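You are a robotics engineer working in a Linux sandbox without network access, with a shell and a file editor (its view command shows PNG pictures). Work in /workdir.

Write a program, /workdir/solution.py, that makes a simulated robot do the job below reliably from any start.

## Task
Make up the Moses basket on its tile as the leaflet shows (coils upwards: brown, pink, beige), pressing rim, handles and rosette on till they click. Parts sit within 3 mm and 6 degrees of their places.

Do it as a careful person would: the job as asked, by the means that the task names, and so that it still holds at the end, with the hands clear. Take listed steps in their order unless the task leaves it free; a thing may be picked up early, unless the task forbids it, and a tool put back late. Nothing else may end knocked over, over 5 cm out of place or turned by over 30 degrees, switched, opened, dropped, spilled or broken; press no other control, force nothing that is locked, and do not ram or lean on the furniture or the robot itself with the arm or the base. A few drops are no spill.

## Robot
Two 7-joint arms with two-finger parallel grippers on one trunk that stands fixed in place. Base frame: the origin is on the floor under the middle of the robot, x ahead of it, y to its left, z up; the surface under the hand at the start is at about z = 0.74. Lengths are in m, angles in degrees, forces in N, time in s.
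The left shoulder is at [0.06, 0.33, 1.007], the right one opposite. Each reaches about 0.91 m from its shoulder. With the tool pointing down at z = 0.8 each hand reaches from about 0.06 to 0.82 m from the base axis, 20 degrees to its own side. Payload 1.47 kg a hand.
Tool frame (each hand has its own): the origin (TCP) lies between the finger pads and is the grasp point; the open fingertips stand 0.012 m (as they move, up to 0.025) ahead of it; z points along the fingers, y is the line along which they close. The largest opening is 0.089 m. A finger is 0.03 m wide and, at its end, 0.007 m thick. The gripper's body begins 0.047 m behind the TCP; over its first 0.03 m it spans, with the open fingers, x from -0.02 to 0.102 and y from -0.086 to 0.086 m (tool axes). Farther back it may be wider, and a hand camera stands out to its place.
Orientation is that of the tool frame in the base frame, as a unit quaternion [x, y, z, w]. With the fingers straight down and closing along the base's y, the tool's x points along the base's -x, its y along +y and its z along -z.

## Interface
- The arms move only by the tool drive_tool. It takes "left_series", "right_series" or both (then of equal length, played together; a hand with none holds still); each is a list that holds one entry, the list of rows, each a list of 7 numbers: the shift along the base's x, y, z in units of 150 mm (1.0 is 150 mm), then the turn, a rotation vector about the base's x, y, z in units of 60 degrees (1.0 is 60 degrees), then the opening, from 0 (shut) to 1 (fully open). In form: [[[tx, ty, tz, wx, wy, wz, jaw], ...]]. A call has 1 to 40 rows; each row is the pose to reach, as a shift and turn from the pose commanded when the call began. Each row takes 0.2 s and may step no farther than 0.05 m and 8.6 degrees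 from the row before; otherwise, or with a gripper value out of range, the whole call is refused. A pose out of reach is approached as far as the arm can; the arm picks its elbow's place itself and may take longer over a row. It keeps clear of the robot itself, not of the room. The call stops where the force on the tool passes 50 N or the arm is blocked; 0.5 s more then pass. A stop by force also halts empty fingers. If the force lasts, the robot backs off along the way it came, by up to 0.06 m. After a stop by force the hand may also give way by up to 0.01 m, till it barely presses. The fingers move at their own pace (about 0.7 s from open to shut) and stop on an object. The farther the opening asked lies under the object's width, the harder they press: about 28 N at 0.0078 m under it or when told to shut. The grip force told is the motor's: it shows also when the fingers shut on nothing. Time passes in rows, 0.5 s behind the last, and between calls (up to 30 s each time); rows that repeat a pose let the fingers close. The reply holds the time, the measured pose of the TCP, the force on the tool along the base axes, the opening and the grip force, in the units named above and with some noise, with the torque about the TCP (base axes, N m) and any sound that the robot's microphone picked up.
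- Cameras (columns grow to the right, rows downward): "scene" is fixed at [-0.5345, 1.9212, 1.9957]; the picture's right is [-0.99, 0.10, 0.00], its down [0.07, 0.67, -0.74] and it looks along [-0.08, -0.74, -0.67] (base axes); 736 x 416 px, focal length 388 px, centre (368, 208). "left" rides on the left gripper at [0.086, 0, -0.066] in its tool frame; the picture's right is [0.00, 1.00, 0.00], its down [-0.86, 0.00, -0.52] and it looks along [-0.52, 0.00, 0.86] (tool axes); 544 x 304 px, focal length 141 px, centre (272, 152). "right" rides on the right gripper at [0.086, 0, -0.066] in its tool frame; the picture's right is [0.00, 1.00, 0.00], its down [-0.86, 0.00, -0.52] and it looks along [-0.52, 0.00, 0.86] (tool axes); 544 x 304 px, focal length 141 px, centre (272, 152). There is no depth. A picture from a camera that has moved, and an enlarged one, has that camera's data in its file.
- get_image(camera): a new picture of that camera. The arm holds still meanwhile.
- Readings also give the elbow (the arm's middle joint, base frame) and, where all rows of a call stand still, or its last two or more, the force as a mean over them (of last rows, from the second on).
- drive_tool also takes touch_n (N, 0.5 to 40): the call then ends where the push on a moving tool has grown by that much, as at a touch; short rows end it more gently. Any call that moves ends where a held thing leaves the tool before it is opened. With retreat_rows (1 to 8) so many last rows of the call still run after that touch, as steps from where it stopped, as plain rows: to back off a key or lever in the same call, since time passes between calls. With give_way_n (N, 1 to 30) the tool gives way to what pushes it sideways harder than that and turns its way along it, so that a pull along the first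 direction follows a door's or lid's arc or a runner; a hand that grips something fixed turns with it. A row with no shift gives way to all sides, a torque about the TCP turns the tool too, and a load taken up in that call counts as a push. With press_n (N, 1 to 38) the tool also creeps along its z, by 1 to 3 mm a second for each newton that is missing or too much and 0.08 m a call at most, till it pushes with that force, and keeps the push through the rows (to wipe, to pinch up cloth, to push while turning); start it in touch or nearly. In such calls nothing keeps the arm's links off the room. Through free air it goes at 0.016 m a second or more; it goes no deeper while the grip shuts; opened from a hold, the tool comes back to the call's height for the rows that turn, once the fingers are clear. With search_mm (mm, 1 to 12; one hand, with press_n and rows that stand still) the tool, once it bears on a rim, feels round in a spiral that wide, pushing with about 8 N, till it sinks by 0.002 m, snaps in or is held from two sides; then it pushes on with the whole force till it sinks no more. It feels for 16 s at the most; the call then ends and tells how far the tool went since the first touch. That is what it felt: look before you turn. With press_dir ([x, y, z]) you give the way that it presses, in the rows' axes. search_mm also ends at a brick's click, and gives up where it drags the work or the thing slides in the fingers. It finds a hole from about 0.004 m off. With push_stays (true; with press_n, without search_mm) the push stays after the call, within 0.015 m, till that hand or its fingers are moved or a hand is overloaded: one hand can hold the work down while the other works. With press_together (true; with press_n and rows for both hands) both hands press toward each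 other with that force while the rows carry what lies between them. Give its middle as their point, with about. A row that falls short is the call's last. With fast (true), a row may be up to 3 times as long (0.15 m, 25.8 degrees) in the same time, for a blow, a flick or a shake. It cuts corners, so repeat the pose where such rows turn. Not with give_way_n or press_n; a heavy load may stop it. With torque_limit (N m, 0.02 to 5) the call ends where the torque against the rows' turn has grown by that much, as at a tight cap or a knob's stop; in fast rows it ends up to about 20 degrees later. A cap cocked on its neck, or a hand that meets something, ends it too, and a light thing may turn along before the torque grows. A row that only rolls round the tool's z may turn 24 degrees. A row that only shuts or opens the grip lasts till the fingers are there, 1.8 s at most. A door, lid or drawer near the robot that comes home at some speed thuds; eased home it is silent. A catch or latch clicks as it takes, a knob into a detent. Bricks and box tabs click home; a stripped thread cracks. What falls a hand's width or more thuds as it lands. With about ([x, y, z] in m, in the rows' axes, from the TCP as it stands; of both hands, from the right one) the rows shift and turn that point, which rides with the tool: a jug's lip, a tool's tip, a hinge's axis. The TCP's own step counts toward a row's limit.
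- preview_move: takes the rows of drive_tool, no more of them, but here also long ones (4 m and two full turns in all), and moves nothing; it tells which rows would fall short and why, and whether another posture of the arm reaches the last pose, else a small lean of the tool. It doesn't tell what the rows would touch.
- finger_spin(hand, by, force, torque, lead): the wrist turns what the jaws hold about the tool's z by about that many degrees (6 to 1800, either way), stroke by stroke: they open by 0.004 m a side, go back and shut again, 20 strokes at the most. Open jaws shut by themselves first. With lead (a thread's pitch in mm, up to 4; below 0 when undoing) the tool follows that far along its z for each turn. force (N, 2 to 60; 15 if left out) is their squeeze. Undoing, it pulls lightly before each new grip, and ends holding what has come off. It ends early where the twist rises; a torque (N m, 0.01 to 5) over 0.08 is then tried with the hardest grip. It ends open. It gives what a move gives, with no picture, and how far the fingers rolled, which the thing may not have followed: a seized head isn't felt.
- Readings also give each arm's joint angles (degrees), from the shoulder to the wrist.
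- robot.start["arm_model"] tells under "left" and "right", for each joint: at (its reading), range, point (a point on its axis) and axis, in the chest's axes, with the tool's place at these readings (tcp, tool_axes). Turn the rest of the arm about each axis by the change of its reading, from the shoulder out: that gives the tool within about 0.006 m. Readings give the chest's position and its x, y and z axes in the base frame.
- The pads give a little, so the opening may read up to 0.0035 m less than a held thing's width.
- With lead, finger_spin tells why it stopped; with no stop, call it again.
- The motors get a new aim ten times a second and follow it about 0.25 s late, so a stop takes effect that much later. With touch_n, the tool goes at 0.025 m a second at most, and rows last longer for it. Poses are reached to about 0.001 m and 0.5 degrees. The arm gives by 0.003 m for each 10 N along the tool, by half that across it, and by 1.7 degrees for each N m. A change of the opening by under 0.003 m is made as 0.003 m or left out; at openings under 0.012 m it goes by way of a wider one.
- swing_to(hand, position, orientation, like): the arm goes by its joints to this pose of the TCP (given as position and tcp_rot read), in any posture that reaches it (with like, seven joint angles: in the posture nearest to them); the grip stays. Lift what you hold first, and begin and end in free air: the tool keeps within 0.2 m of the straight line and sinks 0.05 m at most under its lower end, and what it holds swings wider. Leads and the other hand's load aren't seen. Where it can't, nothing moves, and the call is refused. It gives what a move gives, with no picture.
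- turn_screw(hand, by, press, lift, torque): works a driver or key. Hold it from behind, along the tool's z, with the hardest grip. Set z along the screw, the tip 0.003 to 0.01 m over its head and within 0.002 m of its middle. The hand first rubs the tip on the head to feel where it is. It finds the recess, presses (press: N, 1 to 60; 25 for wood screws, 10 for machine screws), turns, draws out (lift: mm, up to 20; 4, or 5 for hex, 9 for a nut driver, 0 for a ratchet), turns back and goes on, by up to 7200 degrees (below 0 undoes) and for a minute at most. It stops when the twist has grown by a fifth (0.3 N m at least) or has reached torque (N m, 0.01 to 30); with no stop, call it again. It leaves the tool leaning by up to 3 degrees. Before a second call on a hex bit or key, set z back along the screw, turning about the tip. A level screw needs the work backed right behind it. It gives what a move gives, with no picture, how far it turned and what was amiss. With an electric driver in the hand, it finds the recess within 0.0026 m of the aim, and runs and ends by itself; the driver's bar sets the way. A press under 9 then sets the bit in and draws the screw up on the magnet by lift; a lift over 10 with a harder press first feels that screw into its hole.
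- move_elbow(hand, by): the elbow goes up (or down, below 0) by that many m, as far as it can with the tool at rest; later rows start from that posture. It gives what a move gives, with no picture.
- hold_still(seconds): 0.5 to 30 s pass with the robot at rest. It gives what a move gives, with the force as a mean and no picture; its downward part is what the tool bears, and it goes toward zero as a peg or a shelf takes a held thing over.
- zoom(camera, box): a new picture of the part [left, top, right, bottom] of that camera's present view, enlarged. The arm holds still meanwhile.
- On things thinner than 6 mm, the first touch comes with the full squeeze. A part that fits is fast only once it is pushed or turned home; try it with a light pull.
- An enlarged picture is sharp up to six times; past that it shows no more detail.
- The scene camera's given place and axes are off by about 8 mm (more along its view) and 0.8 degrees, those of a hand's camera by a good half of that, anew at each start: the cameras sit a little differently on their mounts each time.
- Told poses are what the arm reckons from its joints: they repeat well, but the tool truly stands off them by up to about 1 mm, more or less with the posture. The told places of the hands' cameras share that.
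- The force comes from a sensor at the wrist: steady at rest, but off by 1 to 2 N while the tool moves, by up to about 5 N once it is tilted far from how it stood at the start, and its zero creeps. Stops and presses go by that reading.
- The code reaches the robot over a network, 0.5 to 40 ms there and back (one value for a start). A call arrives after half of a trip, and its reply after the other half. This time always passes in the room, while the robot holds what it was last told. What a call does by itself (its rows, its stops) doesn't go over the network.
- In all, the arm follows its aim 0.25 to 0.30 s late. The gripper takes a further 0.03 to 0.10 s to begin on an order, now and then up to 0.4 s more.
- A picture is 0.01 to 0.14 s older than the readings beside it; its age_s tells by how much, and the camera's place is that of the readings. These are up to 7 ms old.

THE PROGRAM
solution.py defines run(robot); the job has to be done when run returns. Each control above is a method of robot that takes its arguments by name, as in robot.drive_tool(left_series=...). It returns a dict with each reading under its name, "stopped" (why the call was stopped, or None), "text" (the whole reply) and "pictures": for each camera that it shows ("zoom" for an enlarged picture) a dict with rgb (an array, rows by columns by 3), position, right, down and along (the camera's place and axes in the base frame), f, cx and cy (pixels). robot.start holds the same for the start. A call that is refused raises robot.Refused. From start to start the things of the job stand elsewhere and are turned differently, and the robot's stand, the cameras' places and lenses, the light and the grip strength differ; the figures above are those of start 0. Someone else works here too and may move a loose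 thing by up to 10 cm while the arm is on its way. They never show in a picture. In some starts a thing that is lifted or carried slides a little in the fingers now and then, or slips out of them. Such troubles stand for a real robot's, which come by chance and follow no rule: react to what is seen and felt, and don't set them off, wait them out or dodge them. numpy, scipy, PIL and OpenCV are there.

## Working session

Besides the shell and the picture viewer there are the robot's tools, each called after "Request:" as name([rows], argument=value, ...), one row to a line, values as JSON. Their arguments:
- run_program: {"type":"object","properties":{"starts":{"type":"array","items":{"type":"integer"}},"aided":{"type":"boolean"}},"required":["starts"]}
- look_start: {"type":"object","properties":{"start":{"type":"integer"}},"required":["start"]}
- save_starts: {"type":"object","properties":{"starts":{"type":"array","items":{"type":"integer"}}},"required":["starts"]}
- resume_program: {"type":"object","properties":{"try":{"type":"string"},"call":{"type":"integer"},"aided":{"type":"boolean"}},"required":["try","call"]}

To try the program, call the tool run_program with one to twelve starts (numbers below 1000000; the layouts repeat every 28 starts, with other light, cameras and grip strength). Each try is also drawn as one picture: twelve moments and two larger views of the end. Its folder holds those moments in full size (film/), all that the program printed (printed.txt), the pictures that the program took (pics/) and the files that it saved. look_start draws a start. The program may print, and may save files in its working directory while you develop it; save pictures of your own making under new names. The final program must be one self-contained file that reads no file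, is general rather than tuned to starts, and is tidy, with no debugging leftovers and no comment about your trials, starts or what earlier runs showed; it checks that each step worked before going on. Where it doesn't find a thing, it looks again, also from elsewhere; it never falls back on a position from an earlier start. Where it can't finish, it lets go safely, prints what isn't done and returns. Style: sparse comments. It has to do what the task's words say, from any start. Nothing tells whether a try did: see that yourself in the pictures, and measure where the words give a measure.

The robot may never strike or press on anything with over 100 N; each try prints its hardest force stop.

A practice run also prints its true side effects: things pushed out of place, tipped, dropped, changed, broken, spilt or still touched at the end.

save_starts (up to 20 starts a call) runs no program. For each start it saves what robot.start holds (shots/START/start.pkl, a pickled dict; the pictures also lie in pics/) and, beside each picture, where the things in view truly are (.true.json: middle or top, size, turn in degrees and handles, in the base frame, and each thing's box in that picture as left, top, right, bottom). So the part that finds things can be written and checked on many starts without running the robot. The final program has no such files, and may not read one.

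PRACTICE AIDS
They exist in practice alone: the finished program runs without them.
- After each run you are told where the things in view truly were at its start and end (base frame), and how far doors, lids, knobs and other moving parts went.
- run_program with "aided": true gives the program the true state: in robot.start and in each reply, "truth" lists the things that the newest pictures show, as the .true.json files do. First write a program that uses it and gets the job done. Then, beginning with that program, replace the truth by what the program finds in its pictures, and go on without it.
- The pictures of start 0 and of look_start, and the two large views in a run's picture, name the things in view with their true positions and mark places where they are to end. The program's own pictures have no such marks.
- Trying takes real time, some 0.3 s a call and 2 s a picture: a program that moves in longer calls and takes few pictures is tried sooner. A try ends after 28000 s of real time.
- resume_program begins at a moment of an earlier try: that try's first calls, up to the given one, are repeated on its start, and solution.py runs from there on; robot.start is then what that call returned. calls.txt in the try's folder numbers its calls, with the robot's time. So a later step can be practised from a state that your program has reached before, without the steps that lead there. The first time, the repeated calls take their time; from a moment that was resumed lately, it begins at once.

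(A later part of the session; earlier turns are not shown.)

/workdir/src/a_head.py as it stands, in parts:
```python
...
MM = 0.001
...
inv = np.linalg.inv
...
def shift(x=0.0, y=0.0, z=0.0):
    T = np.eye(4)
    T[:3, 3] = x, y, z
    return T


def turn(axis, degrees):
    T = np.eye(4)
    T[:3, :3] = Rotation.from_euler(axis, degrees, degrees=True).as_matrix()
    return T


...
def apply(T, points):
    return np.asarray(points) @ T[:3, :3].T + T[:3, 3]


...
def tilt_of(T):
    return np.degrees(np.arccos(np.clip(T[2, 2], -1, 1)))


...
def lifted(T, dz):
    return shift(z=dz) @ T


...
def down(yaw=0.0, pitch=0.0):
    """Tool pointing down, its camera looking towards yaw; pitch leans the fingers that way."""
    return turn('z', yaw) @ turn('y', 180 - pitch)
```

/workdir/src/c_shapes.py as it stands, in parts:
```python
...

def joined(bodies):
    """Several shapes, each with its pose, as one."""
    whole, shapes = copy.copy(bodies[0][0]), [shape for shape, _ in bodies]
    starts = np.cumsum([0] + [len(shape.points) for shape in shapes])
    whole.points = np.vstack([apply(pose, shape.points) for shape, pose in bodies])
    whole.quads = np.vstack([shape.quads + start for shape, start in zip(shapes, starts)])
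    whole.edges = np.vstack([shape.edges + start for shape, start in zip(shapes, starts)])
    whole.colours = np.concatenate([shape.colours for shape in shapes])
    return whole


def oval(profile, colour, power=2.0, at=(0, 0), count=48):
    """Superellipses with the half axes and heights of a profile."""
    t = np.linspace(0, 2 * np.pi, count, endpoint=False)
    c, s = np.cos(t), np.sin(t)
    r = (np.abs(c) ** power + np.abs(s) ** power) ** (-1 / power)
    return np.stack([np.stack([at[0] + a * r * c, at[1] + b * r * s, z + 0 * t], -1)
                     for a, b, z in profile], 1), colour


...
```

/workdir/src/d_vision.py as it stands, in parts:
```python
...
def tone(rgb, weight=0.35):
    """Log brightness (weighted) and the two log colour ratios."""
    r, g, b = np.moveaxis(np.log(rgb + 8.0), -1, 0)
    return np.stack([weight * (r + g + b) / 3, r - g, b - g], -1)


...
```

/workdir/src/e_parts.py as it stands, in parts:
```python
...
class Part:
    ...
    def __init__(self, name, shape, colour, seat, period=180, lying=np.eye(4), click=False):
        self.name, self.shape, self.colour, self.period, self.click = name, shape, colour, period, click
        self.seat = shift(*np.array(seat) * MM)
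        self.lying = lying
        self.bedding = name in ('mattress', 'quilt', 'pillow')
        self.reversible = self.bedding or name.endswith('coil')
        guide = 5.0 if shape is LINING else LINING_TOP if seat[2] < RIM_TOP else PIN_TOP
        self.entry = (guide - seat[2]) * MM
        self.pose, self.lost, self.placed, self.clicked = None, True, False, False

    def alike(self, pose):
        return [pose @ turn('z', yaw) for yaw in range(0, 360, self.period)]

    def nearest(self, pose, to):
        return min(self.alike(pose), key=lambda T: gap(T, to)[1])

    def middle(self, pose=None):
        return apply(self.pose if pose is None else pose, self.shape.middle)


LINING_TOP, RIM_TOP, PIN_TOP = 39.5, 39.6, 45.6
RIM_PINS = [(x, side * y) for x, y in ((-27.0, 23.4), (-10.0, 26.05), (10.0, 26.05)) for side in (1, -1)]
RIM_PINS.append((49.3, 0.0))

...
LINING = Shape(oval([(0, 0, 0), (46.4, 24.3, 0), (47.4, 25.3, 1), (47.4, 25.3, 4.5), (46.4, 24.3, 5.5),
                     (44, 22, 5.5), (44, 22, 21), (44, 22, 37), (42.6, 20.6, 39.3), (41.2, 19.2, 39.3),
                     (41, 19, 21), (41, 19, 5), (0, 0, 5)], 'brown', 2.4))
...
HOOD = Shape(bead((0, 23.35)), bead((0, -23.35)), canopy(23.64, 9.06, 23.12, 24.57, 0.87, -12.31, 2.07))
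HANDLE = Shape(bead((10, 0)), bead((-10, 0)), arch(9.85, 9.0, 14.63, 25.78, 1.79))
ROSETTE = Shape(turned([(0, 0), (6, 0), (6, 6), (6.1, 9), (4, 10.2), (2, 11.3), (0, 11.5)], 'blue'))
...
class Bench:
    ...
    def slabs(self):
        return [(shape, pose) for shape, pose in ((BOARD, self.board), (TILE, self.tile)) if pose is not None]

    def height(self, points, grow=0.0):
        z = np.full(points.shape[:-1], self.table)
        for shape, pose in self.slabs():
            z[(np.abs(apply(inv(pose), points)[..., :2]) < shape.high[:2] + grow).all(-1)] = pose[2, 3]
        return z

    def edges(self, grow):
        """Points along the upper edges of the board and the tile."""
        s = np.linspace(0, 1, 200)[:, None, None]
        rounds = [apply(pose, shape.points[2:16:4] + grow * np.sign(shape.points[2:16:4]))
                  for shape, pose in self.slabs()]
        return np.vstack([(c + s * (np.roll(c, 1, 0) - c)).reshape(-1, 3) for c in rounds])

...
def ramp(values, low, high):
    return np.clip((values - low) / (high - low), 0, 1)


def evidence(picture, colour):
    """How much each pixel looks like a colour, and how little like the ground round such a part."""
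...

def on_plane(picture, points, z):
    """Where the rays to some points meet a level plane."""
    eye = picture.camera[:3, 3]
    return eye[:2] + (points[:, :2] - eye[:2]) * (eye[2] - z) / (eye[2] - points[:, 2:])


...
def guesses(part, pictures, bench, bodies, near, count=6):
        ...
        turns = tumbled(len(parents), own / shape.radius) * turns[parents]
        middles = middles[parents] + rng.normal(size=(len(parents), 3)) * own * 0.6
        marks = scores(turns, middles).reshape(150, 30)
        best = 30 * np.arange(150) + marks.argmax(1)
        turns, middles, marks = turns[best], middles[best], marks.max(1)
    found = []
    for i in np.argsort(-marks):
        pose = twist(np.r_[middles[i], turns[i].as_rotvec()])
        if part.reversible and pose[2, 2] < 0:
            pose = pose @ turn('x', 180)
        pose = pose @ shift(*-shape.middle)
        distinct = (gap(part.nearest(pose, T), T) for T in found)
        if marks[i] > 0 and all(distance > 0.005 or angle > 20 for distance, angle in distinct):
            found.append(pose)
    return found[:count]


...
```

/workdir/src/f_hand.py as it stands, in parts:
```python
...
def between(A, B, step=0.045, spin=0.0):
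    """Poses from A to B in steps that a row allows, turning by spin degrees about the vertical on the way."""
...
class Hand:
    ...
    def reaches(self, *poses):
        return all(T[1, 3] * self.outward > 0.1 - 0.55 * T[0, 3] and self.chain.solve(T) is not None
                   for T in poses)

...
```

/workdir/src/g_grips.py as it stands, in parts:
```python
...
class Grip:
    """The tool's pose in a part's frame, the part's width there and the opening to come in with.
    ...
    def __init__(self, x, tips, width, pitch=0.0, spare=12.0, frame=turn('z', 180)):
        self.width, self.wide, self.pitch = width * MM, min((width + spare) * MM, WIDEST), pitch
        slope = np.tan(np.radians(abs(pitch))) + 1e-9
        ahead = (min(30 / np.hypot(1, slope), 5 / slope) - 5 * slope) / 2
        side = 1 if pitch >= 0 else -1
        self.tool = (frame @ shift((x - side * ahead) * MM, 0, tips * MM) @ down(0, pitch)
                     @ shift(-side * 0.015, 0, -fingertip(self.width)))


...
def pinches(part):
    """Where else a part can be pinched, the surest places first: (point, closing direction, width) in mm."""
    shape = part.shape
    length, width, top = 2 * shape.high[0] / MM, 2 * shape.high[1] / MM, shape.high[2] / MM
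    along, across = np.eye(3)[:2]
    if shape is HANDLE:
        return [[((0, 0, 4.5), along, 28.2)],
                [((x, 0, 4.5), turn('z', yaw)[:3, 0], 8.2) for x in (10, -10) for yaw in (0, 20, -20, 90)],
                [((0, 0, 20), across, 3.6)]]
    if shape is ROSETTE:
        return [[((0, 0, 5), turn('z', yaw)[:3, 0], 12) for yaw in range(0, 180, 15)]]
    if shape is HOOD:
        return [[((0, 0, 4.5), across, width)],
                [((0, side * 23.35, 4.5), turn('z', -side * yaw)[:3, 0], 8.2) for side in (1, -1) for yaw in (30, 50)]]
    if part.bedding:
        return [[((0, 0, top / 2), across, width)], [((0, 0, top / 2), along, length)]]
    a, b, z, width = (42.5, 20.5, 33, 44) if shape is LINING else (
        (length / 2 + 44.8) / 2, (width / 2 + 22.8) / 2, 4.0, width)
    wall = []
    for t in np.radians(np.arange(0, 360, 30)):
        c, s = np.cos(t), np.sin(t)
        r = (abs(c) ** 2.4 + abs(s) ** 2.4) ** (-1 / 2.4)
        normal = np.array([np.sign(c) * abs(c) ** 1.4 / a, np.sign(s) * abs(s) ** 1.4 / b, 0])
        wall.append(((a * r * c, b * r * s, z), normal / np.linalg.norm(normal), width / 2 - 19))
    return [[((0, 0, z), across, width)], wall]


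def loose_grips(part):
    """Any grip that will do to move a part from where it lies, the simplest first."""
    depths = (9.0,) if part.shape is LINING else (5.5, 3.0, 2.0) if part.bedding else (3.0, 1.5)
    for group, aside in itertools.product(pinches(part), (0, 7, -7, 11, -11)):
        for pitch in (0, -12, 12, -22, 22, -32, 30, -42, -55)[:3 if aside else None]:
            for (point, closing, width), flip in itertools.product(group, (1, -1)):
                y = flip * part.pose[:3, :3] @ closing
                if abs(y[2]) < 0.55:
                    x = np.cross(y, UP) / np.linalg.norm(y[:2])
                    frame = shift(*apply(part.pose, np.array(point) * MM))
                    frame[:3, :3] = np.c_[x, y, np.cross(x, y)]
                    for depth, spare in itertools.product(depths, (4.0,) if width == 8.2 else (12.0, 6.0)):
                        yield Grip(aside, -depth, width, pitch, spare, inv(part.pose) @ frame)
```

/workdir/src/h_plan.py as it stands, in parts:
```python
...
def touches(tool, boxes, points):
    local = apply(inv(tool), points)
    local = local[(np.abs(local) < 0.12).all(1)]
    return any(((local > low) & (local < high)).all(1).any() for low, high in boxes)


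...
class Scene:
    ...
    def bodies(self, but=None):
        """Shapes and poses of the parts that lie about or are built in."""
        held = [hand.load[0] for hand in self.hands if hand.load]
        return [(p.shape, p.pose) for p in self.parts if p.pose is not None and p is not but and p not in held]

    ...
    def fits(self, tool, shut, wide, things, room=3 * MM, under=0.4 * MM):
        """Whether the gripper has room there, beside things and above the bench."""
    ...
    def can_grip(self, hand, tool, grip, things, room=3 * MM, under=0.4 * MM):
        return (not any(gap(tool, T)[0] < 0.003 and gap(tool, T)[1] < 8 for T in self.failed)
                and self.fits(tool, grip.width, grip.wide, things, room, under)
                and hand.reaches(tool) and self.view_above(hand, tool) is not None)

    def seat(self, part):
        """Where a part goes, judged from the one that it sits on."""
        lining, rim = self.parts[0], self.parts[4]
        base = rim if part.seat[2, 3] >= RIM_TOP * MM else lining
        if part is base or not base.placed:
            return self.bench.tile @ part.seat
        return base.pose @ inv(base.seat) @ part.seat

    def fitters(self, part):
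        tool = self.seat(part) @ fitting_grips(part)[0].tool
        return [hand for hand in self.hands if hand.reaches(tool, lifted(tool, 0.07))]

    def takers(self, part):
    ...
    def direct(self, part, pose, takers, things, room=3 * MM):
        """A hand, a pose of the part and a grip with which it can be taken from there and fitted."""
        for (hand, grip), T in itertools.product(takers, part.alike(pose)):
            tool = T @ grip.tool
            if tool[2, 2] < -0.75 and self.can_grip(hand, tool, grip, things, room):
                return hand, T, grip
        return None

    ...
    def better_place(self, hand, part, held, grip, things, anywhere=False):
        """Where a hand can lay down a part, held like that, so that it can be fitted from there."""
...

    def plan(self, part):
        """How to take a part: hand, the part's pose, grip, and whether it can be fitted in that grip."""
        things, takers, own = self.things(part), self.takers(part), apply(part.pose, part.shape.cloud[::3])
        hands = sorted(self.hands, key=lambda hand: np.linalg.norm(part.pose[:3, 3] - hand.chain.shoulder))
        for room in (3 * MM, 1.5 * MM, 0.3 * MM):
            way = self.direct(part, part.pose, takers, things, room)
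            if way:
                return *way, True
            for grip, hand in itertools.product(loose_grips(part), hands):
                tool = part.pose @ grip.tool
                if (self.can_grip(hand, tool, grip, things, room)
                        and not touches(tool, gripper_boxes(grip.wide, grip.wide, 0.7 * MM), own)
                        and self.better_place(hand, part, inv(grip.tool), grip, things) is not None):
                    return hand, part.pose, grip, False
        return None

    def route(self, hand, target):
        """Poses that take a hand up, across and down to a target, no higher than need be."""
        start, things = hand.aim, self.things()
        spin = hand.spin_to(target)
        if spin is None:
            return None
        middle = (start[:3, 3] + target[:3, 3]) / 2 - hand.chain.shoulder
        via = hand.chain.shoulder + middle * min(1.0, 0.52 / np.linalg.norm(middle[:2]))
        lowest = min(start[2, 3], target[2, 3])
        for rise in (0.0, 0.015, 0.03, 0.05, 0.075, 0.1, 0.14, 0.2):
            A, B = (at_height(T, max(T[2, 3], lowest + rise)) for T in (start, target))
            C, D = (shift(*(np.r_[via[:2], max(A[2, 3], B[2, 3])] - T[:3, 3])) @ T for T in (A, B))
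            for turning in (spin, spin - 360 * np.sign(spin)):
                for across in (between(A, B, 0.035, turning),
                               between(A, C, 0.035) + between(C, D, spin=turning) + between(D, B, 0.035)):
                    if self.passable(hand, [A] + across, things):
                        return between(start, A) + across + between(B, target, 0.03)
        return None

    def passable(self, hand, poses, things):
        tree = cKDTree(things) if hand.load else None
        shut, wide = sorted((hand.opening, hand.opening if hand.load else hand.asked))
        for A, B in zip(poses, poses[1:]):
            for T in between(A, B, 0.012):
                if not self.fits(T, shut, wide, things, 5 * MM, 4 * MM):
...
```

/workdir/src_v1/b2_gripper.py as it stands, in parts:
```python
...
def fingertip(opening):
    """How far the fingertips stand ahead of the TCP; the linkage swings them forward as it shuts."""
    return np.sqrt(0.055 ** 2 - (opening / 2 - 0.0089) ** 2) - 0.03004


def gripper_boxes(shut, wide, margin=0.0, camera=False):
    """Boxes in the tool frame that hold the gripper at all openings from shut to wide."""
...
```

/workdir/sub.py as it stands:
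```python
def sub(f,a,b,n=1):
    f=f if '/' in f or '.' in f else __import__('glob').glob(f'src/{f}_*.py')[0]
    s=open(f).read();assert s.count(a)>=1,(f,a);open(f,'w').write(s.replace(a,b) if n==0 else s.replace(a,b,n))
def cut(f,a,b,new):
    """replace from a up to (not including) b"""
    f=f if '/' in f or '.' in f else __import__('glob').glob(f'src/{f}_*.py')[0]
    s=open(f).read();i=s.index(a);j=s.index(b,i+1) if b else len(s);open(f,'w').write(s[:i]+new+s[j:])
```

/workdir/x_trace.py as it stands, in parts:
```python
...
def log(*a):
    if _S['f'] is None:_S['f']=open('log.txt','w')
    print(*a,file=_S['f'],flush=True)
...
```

View /workdir/pics/t.png

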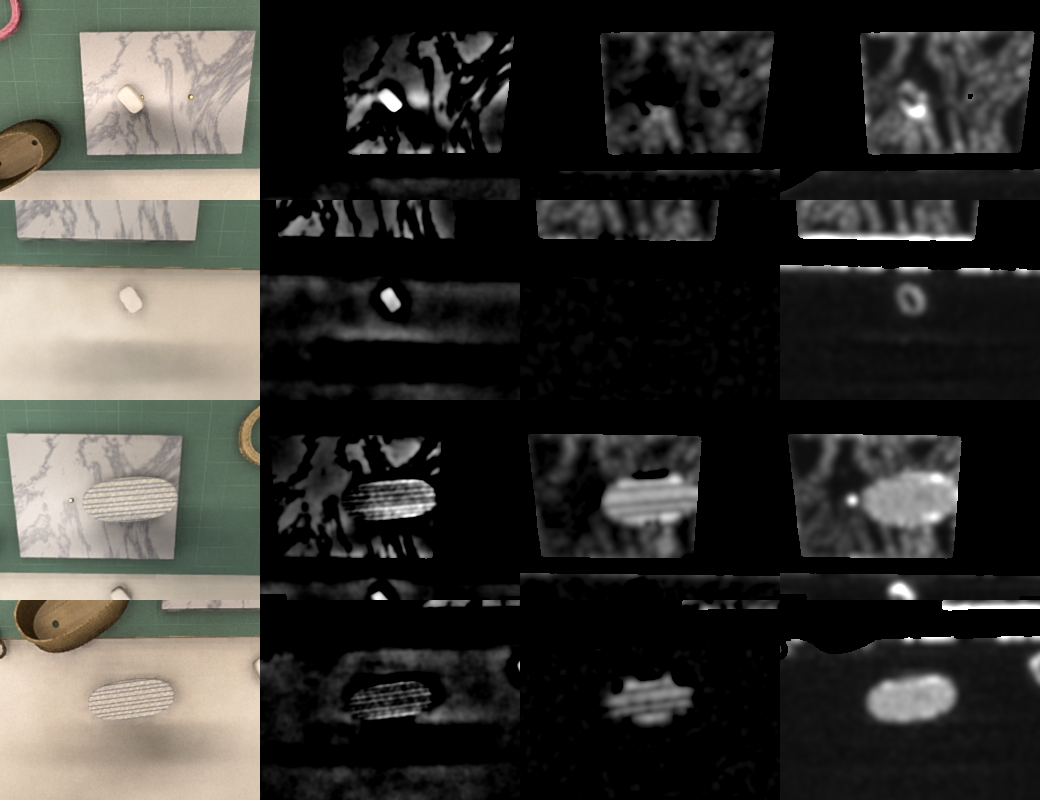

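```bash
cd /workdir && cp -r src src_v2 && python - <<'E'
from sub import *
# ---- shapes
cut('c','def joined(bodies):','def oval(profile','''def joined(bodies):
    """Several shapes, each with its pose, as one shape in the pose of the last."""
    whole, frame, shapes = copy.copy(bodies[-1][0]), bodies[-1][1], [shape for shape, _ in bodies]
    starts = np.cumsum([0] + [len(shape.points) for shape in shapes])
    whole.points = np.vstack([apply(inv(frame) @ pose, shape.points) for shape, pose in bodies])
    whole.quads = np.vstack([shape.quads + start for shape, start in zip(shapes, starts)])
    whole.edges = np.vstack([shape.edges + start for shape, start in zip(shapes, starts)])
    whole.colours = np.concatenate([shape.colours for shape in shapes])
    return whole, frame


''')
# ---- parts
sub('e','''        self.reversible = self.bedding or name.endswith('coil')
''','''        self.coil = name.endswith('coil')
''')
sub('e',"if part.reversible and pose[2, 2] < 0:","if (part.bedding or part.coil) and pose[2, 2] < 0:")
sub('e','''        return apply(self.pose if pose is None else pose, self.shape.middle)
''','''        return apply(self.pose if pose is None else pose, self.shape.middle)

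    def askew(self, pose):
        """By how many degrees a pose is tipped from the way the part lies."""
        return min(tilt_of(T @ inv(self.lying)) for T in self.alike(pose)[:2])
''')
sub('e','''def on_plane(picture''','''def tinted(picture, part, bench):
    """For a white part: the picture with the tile and the table painted green, but for what stands out on them.

    The mattress stands out by its stripes, the pillow by being lighter than what is round it.
    """
    if part.colour != 'white':
        return picture
    eye = picture.camera[:3, 3]
    pixels = np.moveaxis(np.indices(picture.size[::-1])[::-1], 0, -1)
    rays = np.dstack([(pixels - picture.centre) / picture.f, np.ones(pixels.shape[:2])]) @ picture.camera[:3, :3].T
    off_board = False
    for _, slab_ in bench.slabs():
        ranges = (eye[2] - slab_[2, 3]) / np.maximum(-rays[..., 2:], 0.1)
        off_board |= np.abs(bench.height(eye + ranges * rays) - bench.board[2, 3]) > MM
    scale = picture.f * MM / np.median(ranges)
    pale = evidence(picture, 'white')[..., 0]
    core = cv2.erode((pale > 0.8).astype(np.float32), np.ones((3, 3)))
    light = tone(cv2.GaussianBlur(picture.rgb, (0, 0), 0.5 * scale), 1.0)[..., 0]

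    def mean(values, mm):
        return cv2.GaussianBlur(values * core, (0, 0), mm * scale) / (cv2.GaussianBlur(core, (0, 0), mm * scale) + 1e-3)

    if part.name == 'pillow':
        cue = ramp(mean(light, 1.0) - mean(light, 10), 0.03, 0.1)
    else:
        cue = ramp(np.sqrt(mean((light - mean(light, 1.7)) ** 2, 2.2)), 0.04, 0.06)
    share = (off_board * pale * (1 - cue))[..., None]
    green = np.exp(np.log(100) + np.array([-0.19 + picture.cast[1], 0, -0.17 + picture.cast[2]])) - 8
    picture = copy.copy(picture)
    picture.rgb = (picture.rgb * (1 - share) + green * share).astype(np.float32)
    return picture


def on_plane(picture''')
# ---- grips
sub('g','''        slope = np.tan(np.radians(abs(pitch))) + 1e-9
        ahead = (min(30 / np.hypot(1, slope), 5 / slope) - 5 * slope) / 2
''','''        slope, depth = np.tan(np.radians(abs(pitch))) + 1e-9, max(-tips, 3.0)
        ahead = (min(30 / np.hypot(1, slope), (depth - 1.2 * np.hypot(1, slope)) / slope) - depth * slope) / 2
''')
sub('g','''        return [[((0, 0, 4.5), along, 28.2)],
                [((x, 0, 4.5), turn('z', yaw)[:3, 0], 8.2) for x in (10, -10) for yaw in (0, 20, -20, 90)],
                [((0, 0, 20), across, 3.6)]]''','''        return [[((0, 0, 4.5), along, 28.2)], [((0, 0, 20), across, 3.6)]]''')
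sub('g','''        return [[((0, 0, 5), turn('z', yaw)[:3, 0], 12) for yaw in range(0, 180, 15)]]''',
'''        ways = [turn('z', yaw)[:3, 0] for yaw in range(0, 180, 10)]
        steepness = [abs(part.pose[2, :3] @ way) for way in ways]
        return [[((0, 0, 5.5), way, 12) for way, steep in zip(ways, steepness) if steep < min(steepness) + 0.1]]''')
sub('g','''    depths = (9.0,) if part.shape is LINING else (5.5, 3.0, 2.0) if part.bedding else (3.0, 1.5)
''','''    depths = {LINING: (9.0,), HANDLE: (3.6,), HOOD: (3.4, 2.6), ROSETTE: (4.6, 3.0)}.get(
        part.shape, (5.5, 3.5, 2.0) if part.bedding else (3.0, 1.5))
''')
sub('g','''                        yield Grip(aside, -depth, width, pitch, spare, inv(part.pose) @ frame)
''','''                        yield Grip(aside, -depth, width, pitch, spare, inv(part.pose) @ frame)


def righting(part, held):
    """How far a held part is still tipped at the tool's best pitch, and that pitch."""
    return min((part.askew(down(0, pitch) @ held), pitch) for pitch in range(-55, 31, 5))


def fingers_at(point, yaw, pitch=0.0):
    """Tool pose with the shut fingertips at a point: their middle, or if they lean their lower edge."""
    return shift(*point) @ down(yaw, pitch) @ shift(-0.015 * np.sign(pitch), 0, -fingertip(0))
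''')
# ---- plan
cut('h','    def seat(self, part):','    def fitters','''    def seat(self, part):
        """Where a part goes; one that has yet to click stands a little proud."""
        lining = self.parts[0]
        seat = (lining.pose if lining.placed and part is not lining else self.bench.tile) @ part.seat
        return lifted(seat, 1.3 * MM) if part.click and not part.clicked else seat

    def off_seat(self, part, pose=None):
        """A part's pose relative to its seat, about its middle."""
        seat, middle = self.seat(part), shift(*part.shape.middle)
        return inv(seat @ middle) @ part.nearest(part.pose if pose is None else pose, seat) @ middle

''')
cut('h','    def plan(self, part):','    def route(','''    def plan(self, part):
        """How to take a part: hand, the part's pose, grip, and whether it can be fitted in that grip."""
        things, takers, own = self.things(part), self.takers(part), apply(part.pose, part.shape.cloud[::3])
        hands = sorted(self.hands, key=lambda hand: np.linalg.norm(part.pose[:3, 3] - hand.chain.shoulder))

        def possible(grips, room):
            for grip, hand in itertools.product(grips, hands):
                tool = part.pose @ grip.tool
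                if (self.can_grip(hand, tool, grip, things, room)
                        and not touches(tool, gripper_boxes(grip.wide, grip.wide, 0.7 * MM), own)):
                    yield hand, grip

        grips = list(loose_grips(part))
        for room in (3 * MM, 1.5 * MM, 0.3 * MM)[:2 if part.shape is HANDLE else 3]:
            way = self.direct(part, part.pose, takers, things, room)
            if way:
                return *way, True
            for hand, grip in possible(grips, room):
                if self.better_place(hand, part, inv(grip.tool), grip, things) is not None:
                    return hand, part.pose, grip, False
        grips.sort(key=lambda grip: round(righting(part, inv(grip.tool))[0] / 10))
        return next(((hand, part.pose, grip, False) for hand, grip in possible(grips, 1.5 * MM)), None)

    def stroke(self, starts, motion, things, room=MM):
        """A hand and the first of some poses from which its shut fingers can make a motion."""
        for tool, hand in itertools.product(starts, self.hands):
            path = [tool] + between(tool, motion @ tool, 0.005)
            if (all(self.fits(T, 0, 0, things, room) for T in path)
                    and hand.reaches(tool, path[-1], lifted(tool, 0.06))):
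                return hand, tool
        return None

    def plan_push(self, part):
        """How to push a part that cannot be gripped to where it has more room: hand, tool pose and motion."""
        things, points, middle = self.things(part), apply(part.pose, part.shape.cloud[::5]), part.middle()
        near, around = cKDTree(things), cKDTree(np.vstack([things, self.bench.edges(0)])[:, :2])
        least, ways = min(near.query(points)[0].min(), 3 * MM) - 0.5 * MM, []
        for yaw, length in itertools.product(range(0, 360, 15), (0.03, 0.015)):
            way = length * turn('z', yaw)[:3, 0]
            path = np.vstack([points + share * way for share in np.linspace(0.1, 1, 8)])
            if (self.bench.height(path) < path[:, 2] + 2 * MM).all() and near.query(path)[0].min() > least:
                ways.append((min(around.query((points + way)[:, :2])[0].min(), 0.02) - 0.2 * way[0], yaw, length))
        for _, yaw, length in sorted(ways, reverse=True):
            ahead, side = turn('z', yaw)[:3, :2].T
            behind = middle + ahead * (((points - middle) @ ahead).min() - 0.015)
            behind[2] = max(points[:, 2].min(), self.bench.height(points).min()) + MM
            starts = [fingers_at(behind + aside * side, yaw + turned_)
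                      for aside in (0, 0.007, -0.007) for turned_ in (90, -90)]
            motion = shift(*ahead * (length + 0.006))
            found = self.stroke(starts, motion, things, 2.5 * MM)
            if found:
                return *found, motion
        return None

''')
E
grep -n "seat\b\|seat(" src/i_job.py | cut -c1-140 | head -50
```

```text
190:        poses = [self.seat(part)] * int(np.linalg.norm(near - self.bench.tile[:3, 3]) < 0.12)
200:            part.pose = part.nearest(part.pose, self.seat(part))
204:        distance, angle = gap(part.nearest(pose, self.seat(part)), self.seat(part))
246:            if part.placed and fit(part.shape, self.seat(part), close, (2, 2, 0.5, 1, 1, 3), others=self.bodies(part))[1] < 0.4:
268:        """Brings a hand over a part; gives the hand, the grip, whether it leads to the seat, and a picture."""
452:        """The tool's pose with the held part on its seat."""
454:        seat = self.seat(part)
455:        return min((T @ inv(held) for T in part.alike(seat)), key=lambda T: gap(T, seat @ down(180))[1])
471:                seat = self.seat(part)
472:                shorts.append(self.lower(hand, seat @ level(x * MM, y * MM, 0, yaw) @ inv(seat) @ self.fitting_pose(hand)))
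489:        """Lowers the held part onto its seat. If it does not go on, lifts it off and gives how short it stopped."""
499:        short = (hand.pose @ hand.load[1])[2, 3] - self.seat(part)[2, 3]
501:                  (inv(self.seat(part)) @ hand.pose @ hand.load[1])[:2, 3] / MM)
512:        part.pose, part.clicked = self.seat(part), hand.snapped
522:            self.go(hand, lifted(self.seat(part) @ grip.tool, 0.05))
524:        tool = min((T @ grip.tool for T in part.alike(part.pose)), key=lambda T: gap(T, self.seat(part) @ grip.tool)[1])
539:        """Checks that a part lies on its seat."""
543:        seat = self.seat(part)
544:        picture = hand.look(part.middle(seat), 2 * part.shape.radius + 0.025)
545:        pose, quality = fit(part.shape, seat, [picture], (2, 2, 0.02, 0.05, 0.05, 3),
547:        self.note('seated', part.name, (inv(seat) @ pose)[:3, 3] / MM, np.degrees(rotvec(inv(seat) @ pose)), quality)
552:            part.pose, part.placed = seat, True
554:            part.pose = seat
555:            raise lose(part, 'is not on its seat')
```

```bash
cd /workdir && wc -l src/*.py && cat mk.sh sub.py
```

```text
   81 src/a_head.py
   28 src/b2_gripper.py
   62 src/b_kin.py
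  122 src/c_shapes.py
  194 src/d_vision.py
  394 src/e_parts.py
  145 src/f_hand.py
   90 src/g_grips.py
  213 src/h_plan.py
  609 src/i_job.py
 1938 total
#!/bin/bash
cd /workdir; cat src/[a-z]*.py > solution.py
[ "$1" = final ] || cat x_trace.py >> solution.py
python -c "import ast;ast.parse(open('solution.py').read())"
def sub(f,a,b,n=1):
    f=f if '/' in f or '.' in f else __import__('glob').glob(f'src/{f}_*.py')[0]
    s=open(f).read();assert s.count(a)>=1,(f,a);open(f,'w').write(s.replace(a,b) if n==0 else s.replace(a,b,n))
def cut(f,a,b,new):
    """replace from a up to (not including) b"""
    f=f if '/' in f or '.' in f else __import__('glob').glob(f'src/{f}_*.py')[0]
    s=open(f).read();i=s.index(a);j=s.index(b,i+1) if b else len(s);open(f,'w').write(s[:i]+new+s[j:])
```

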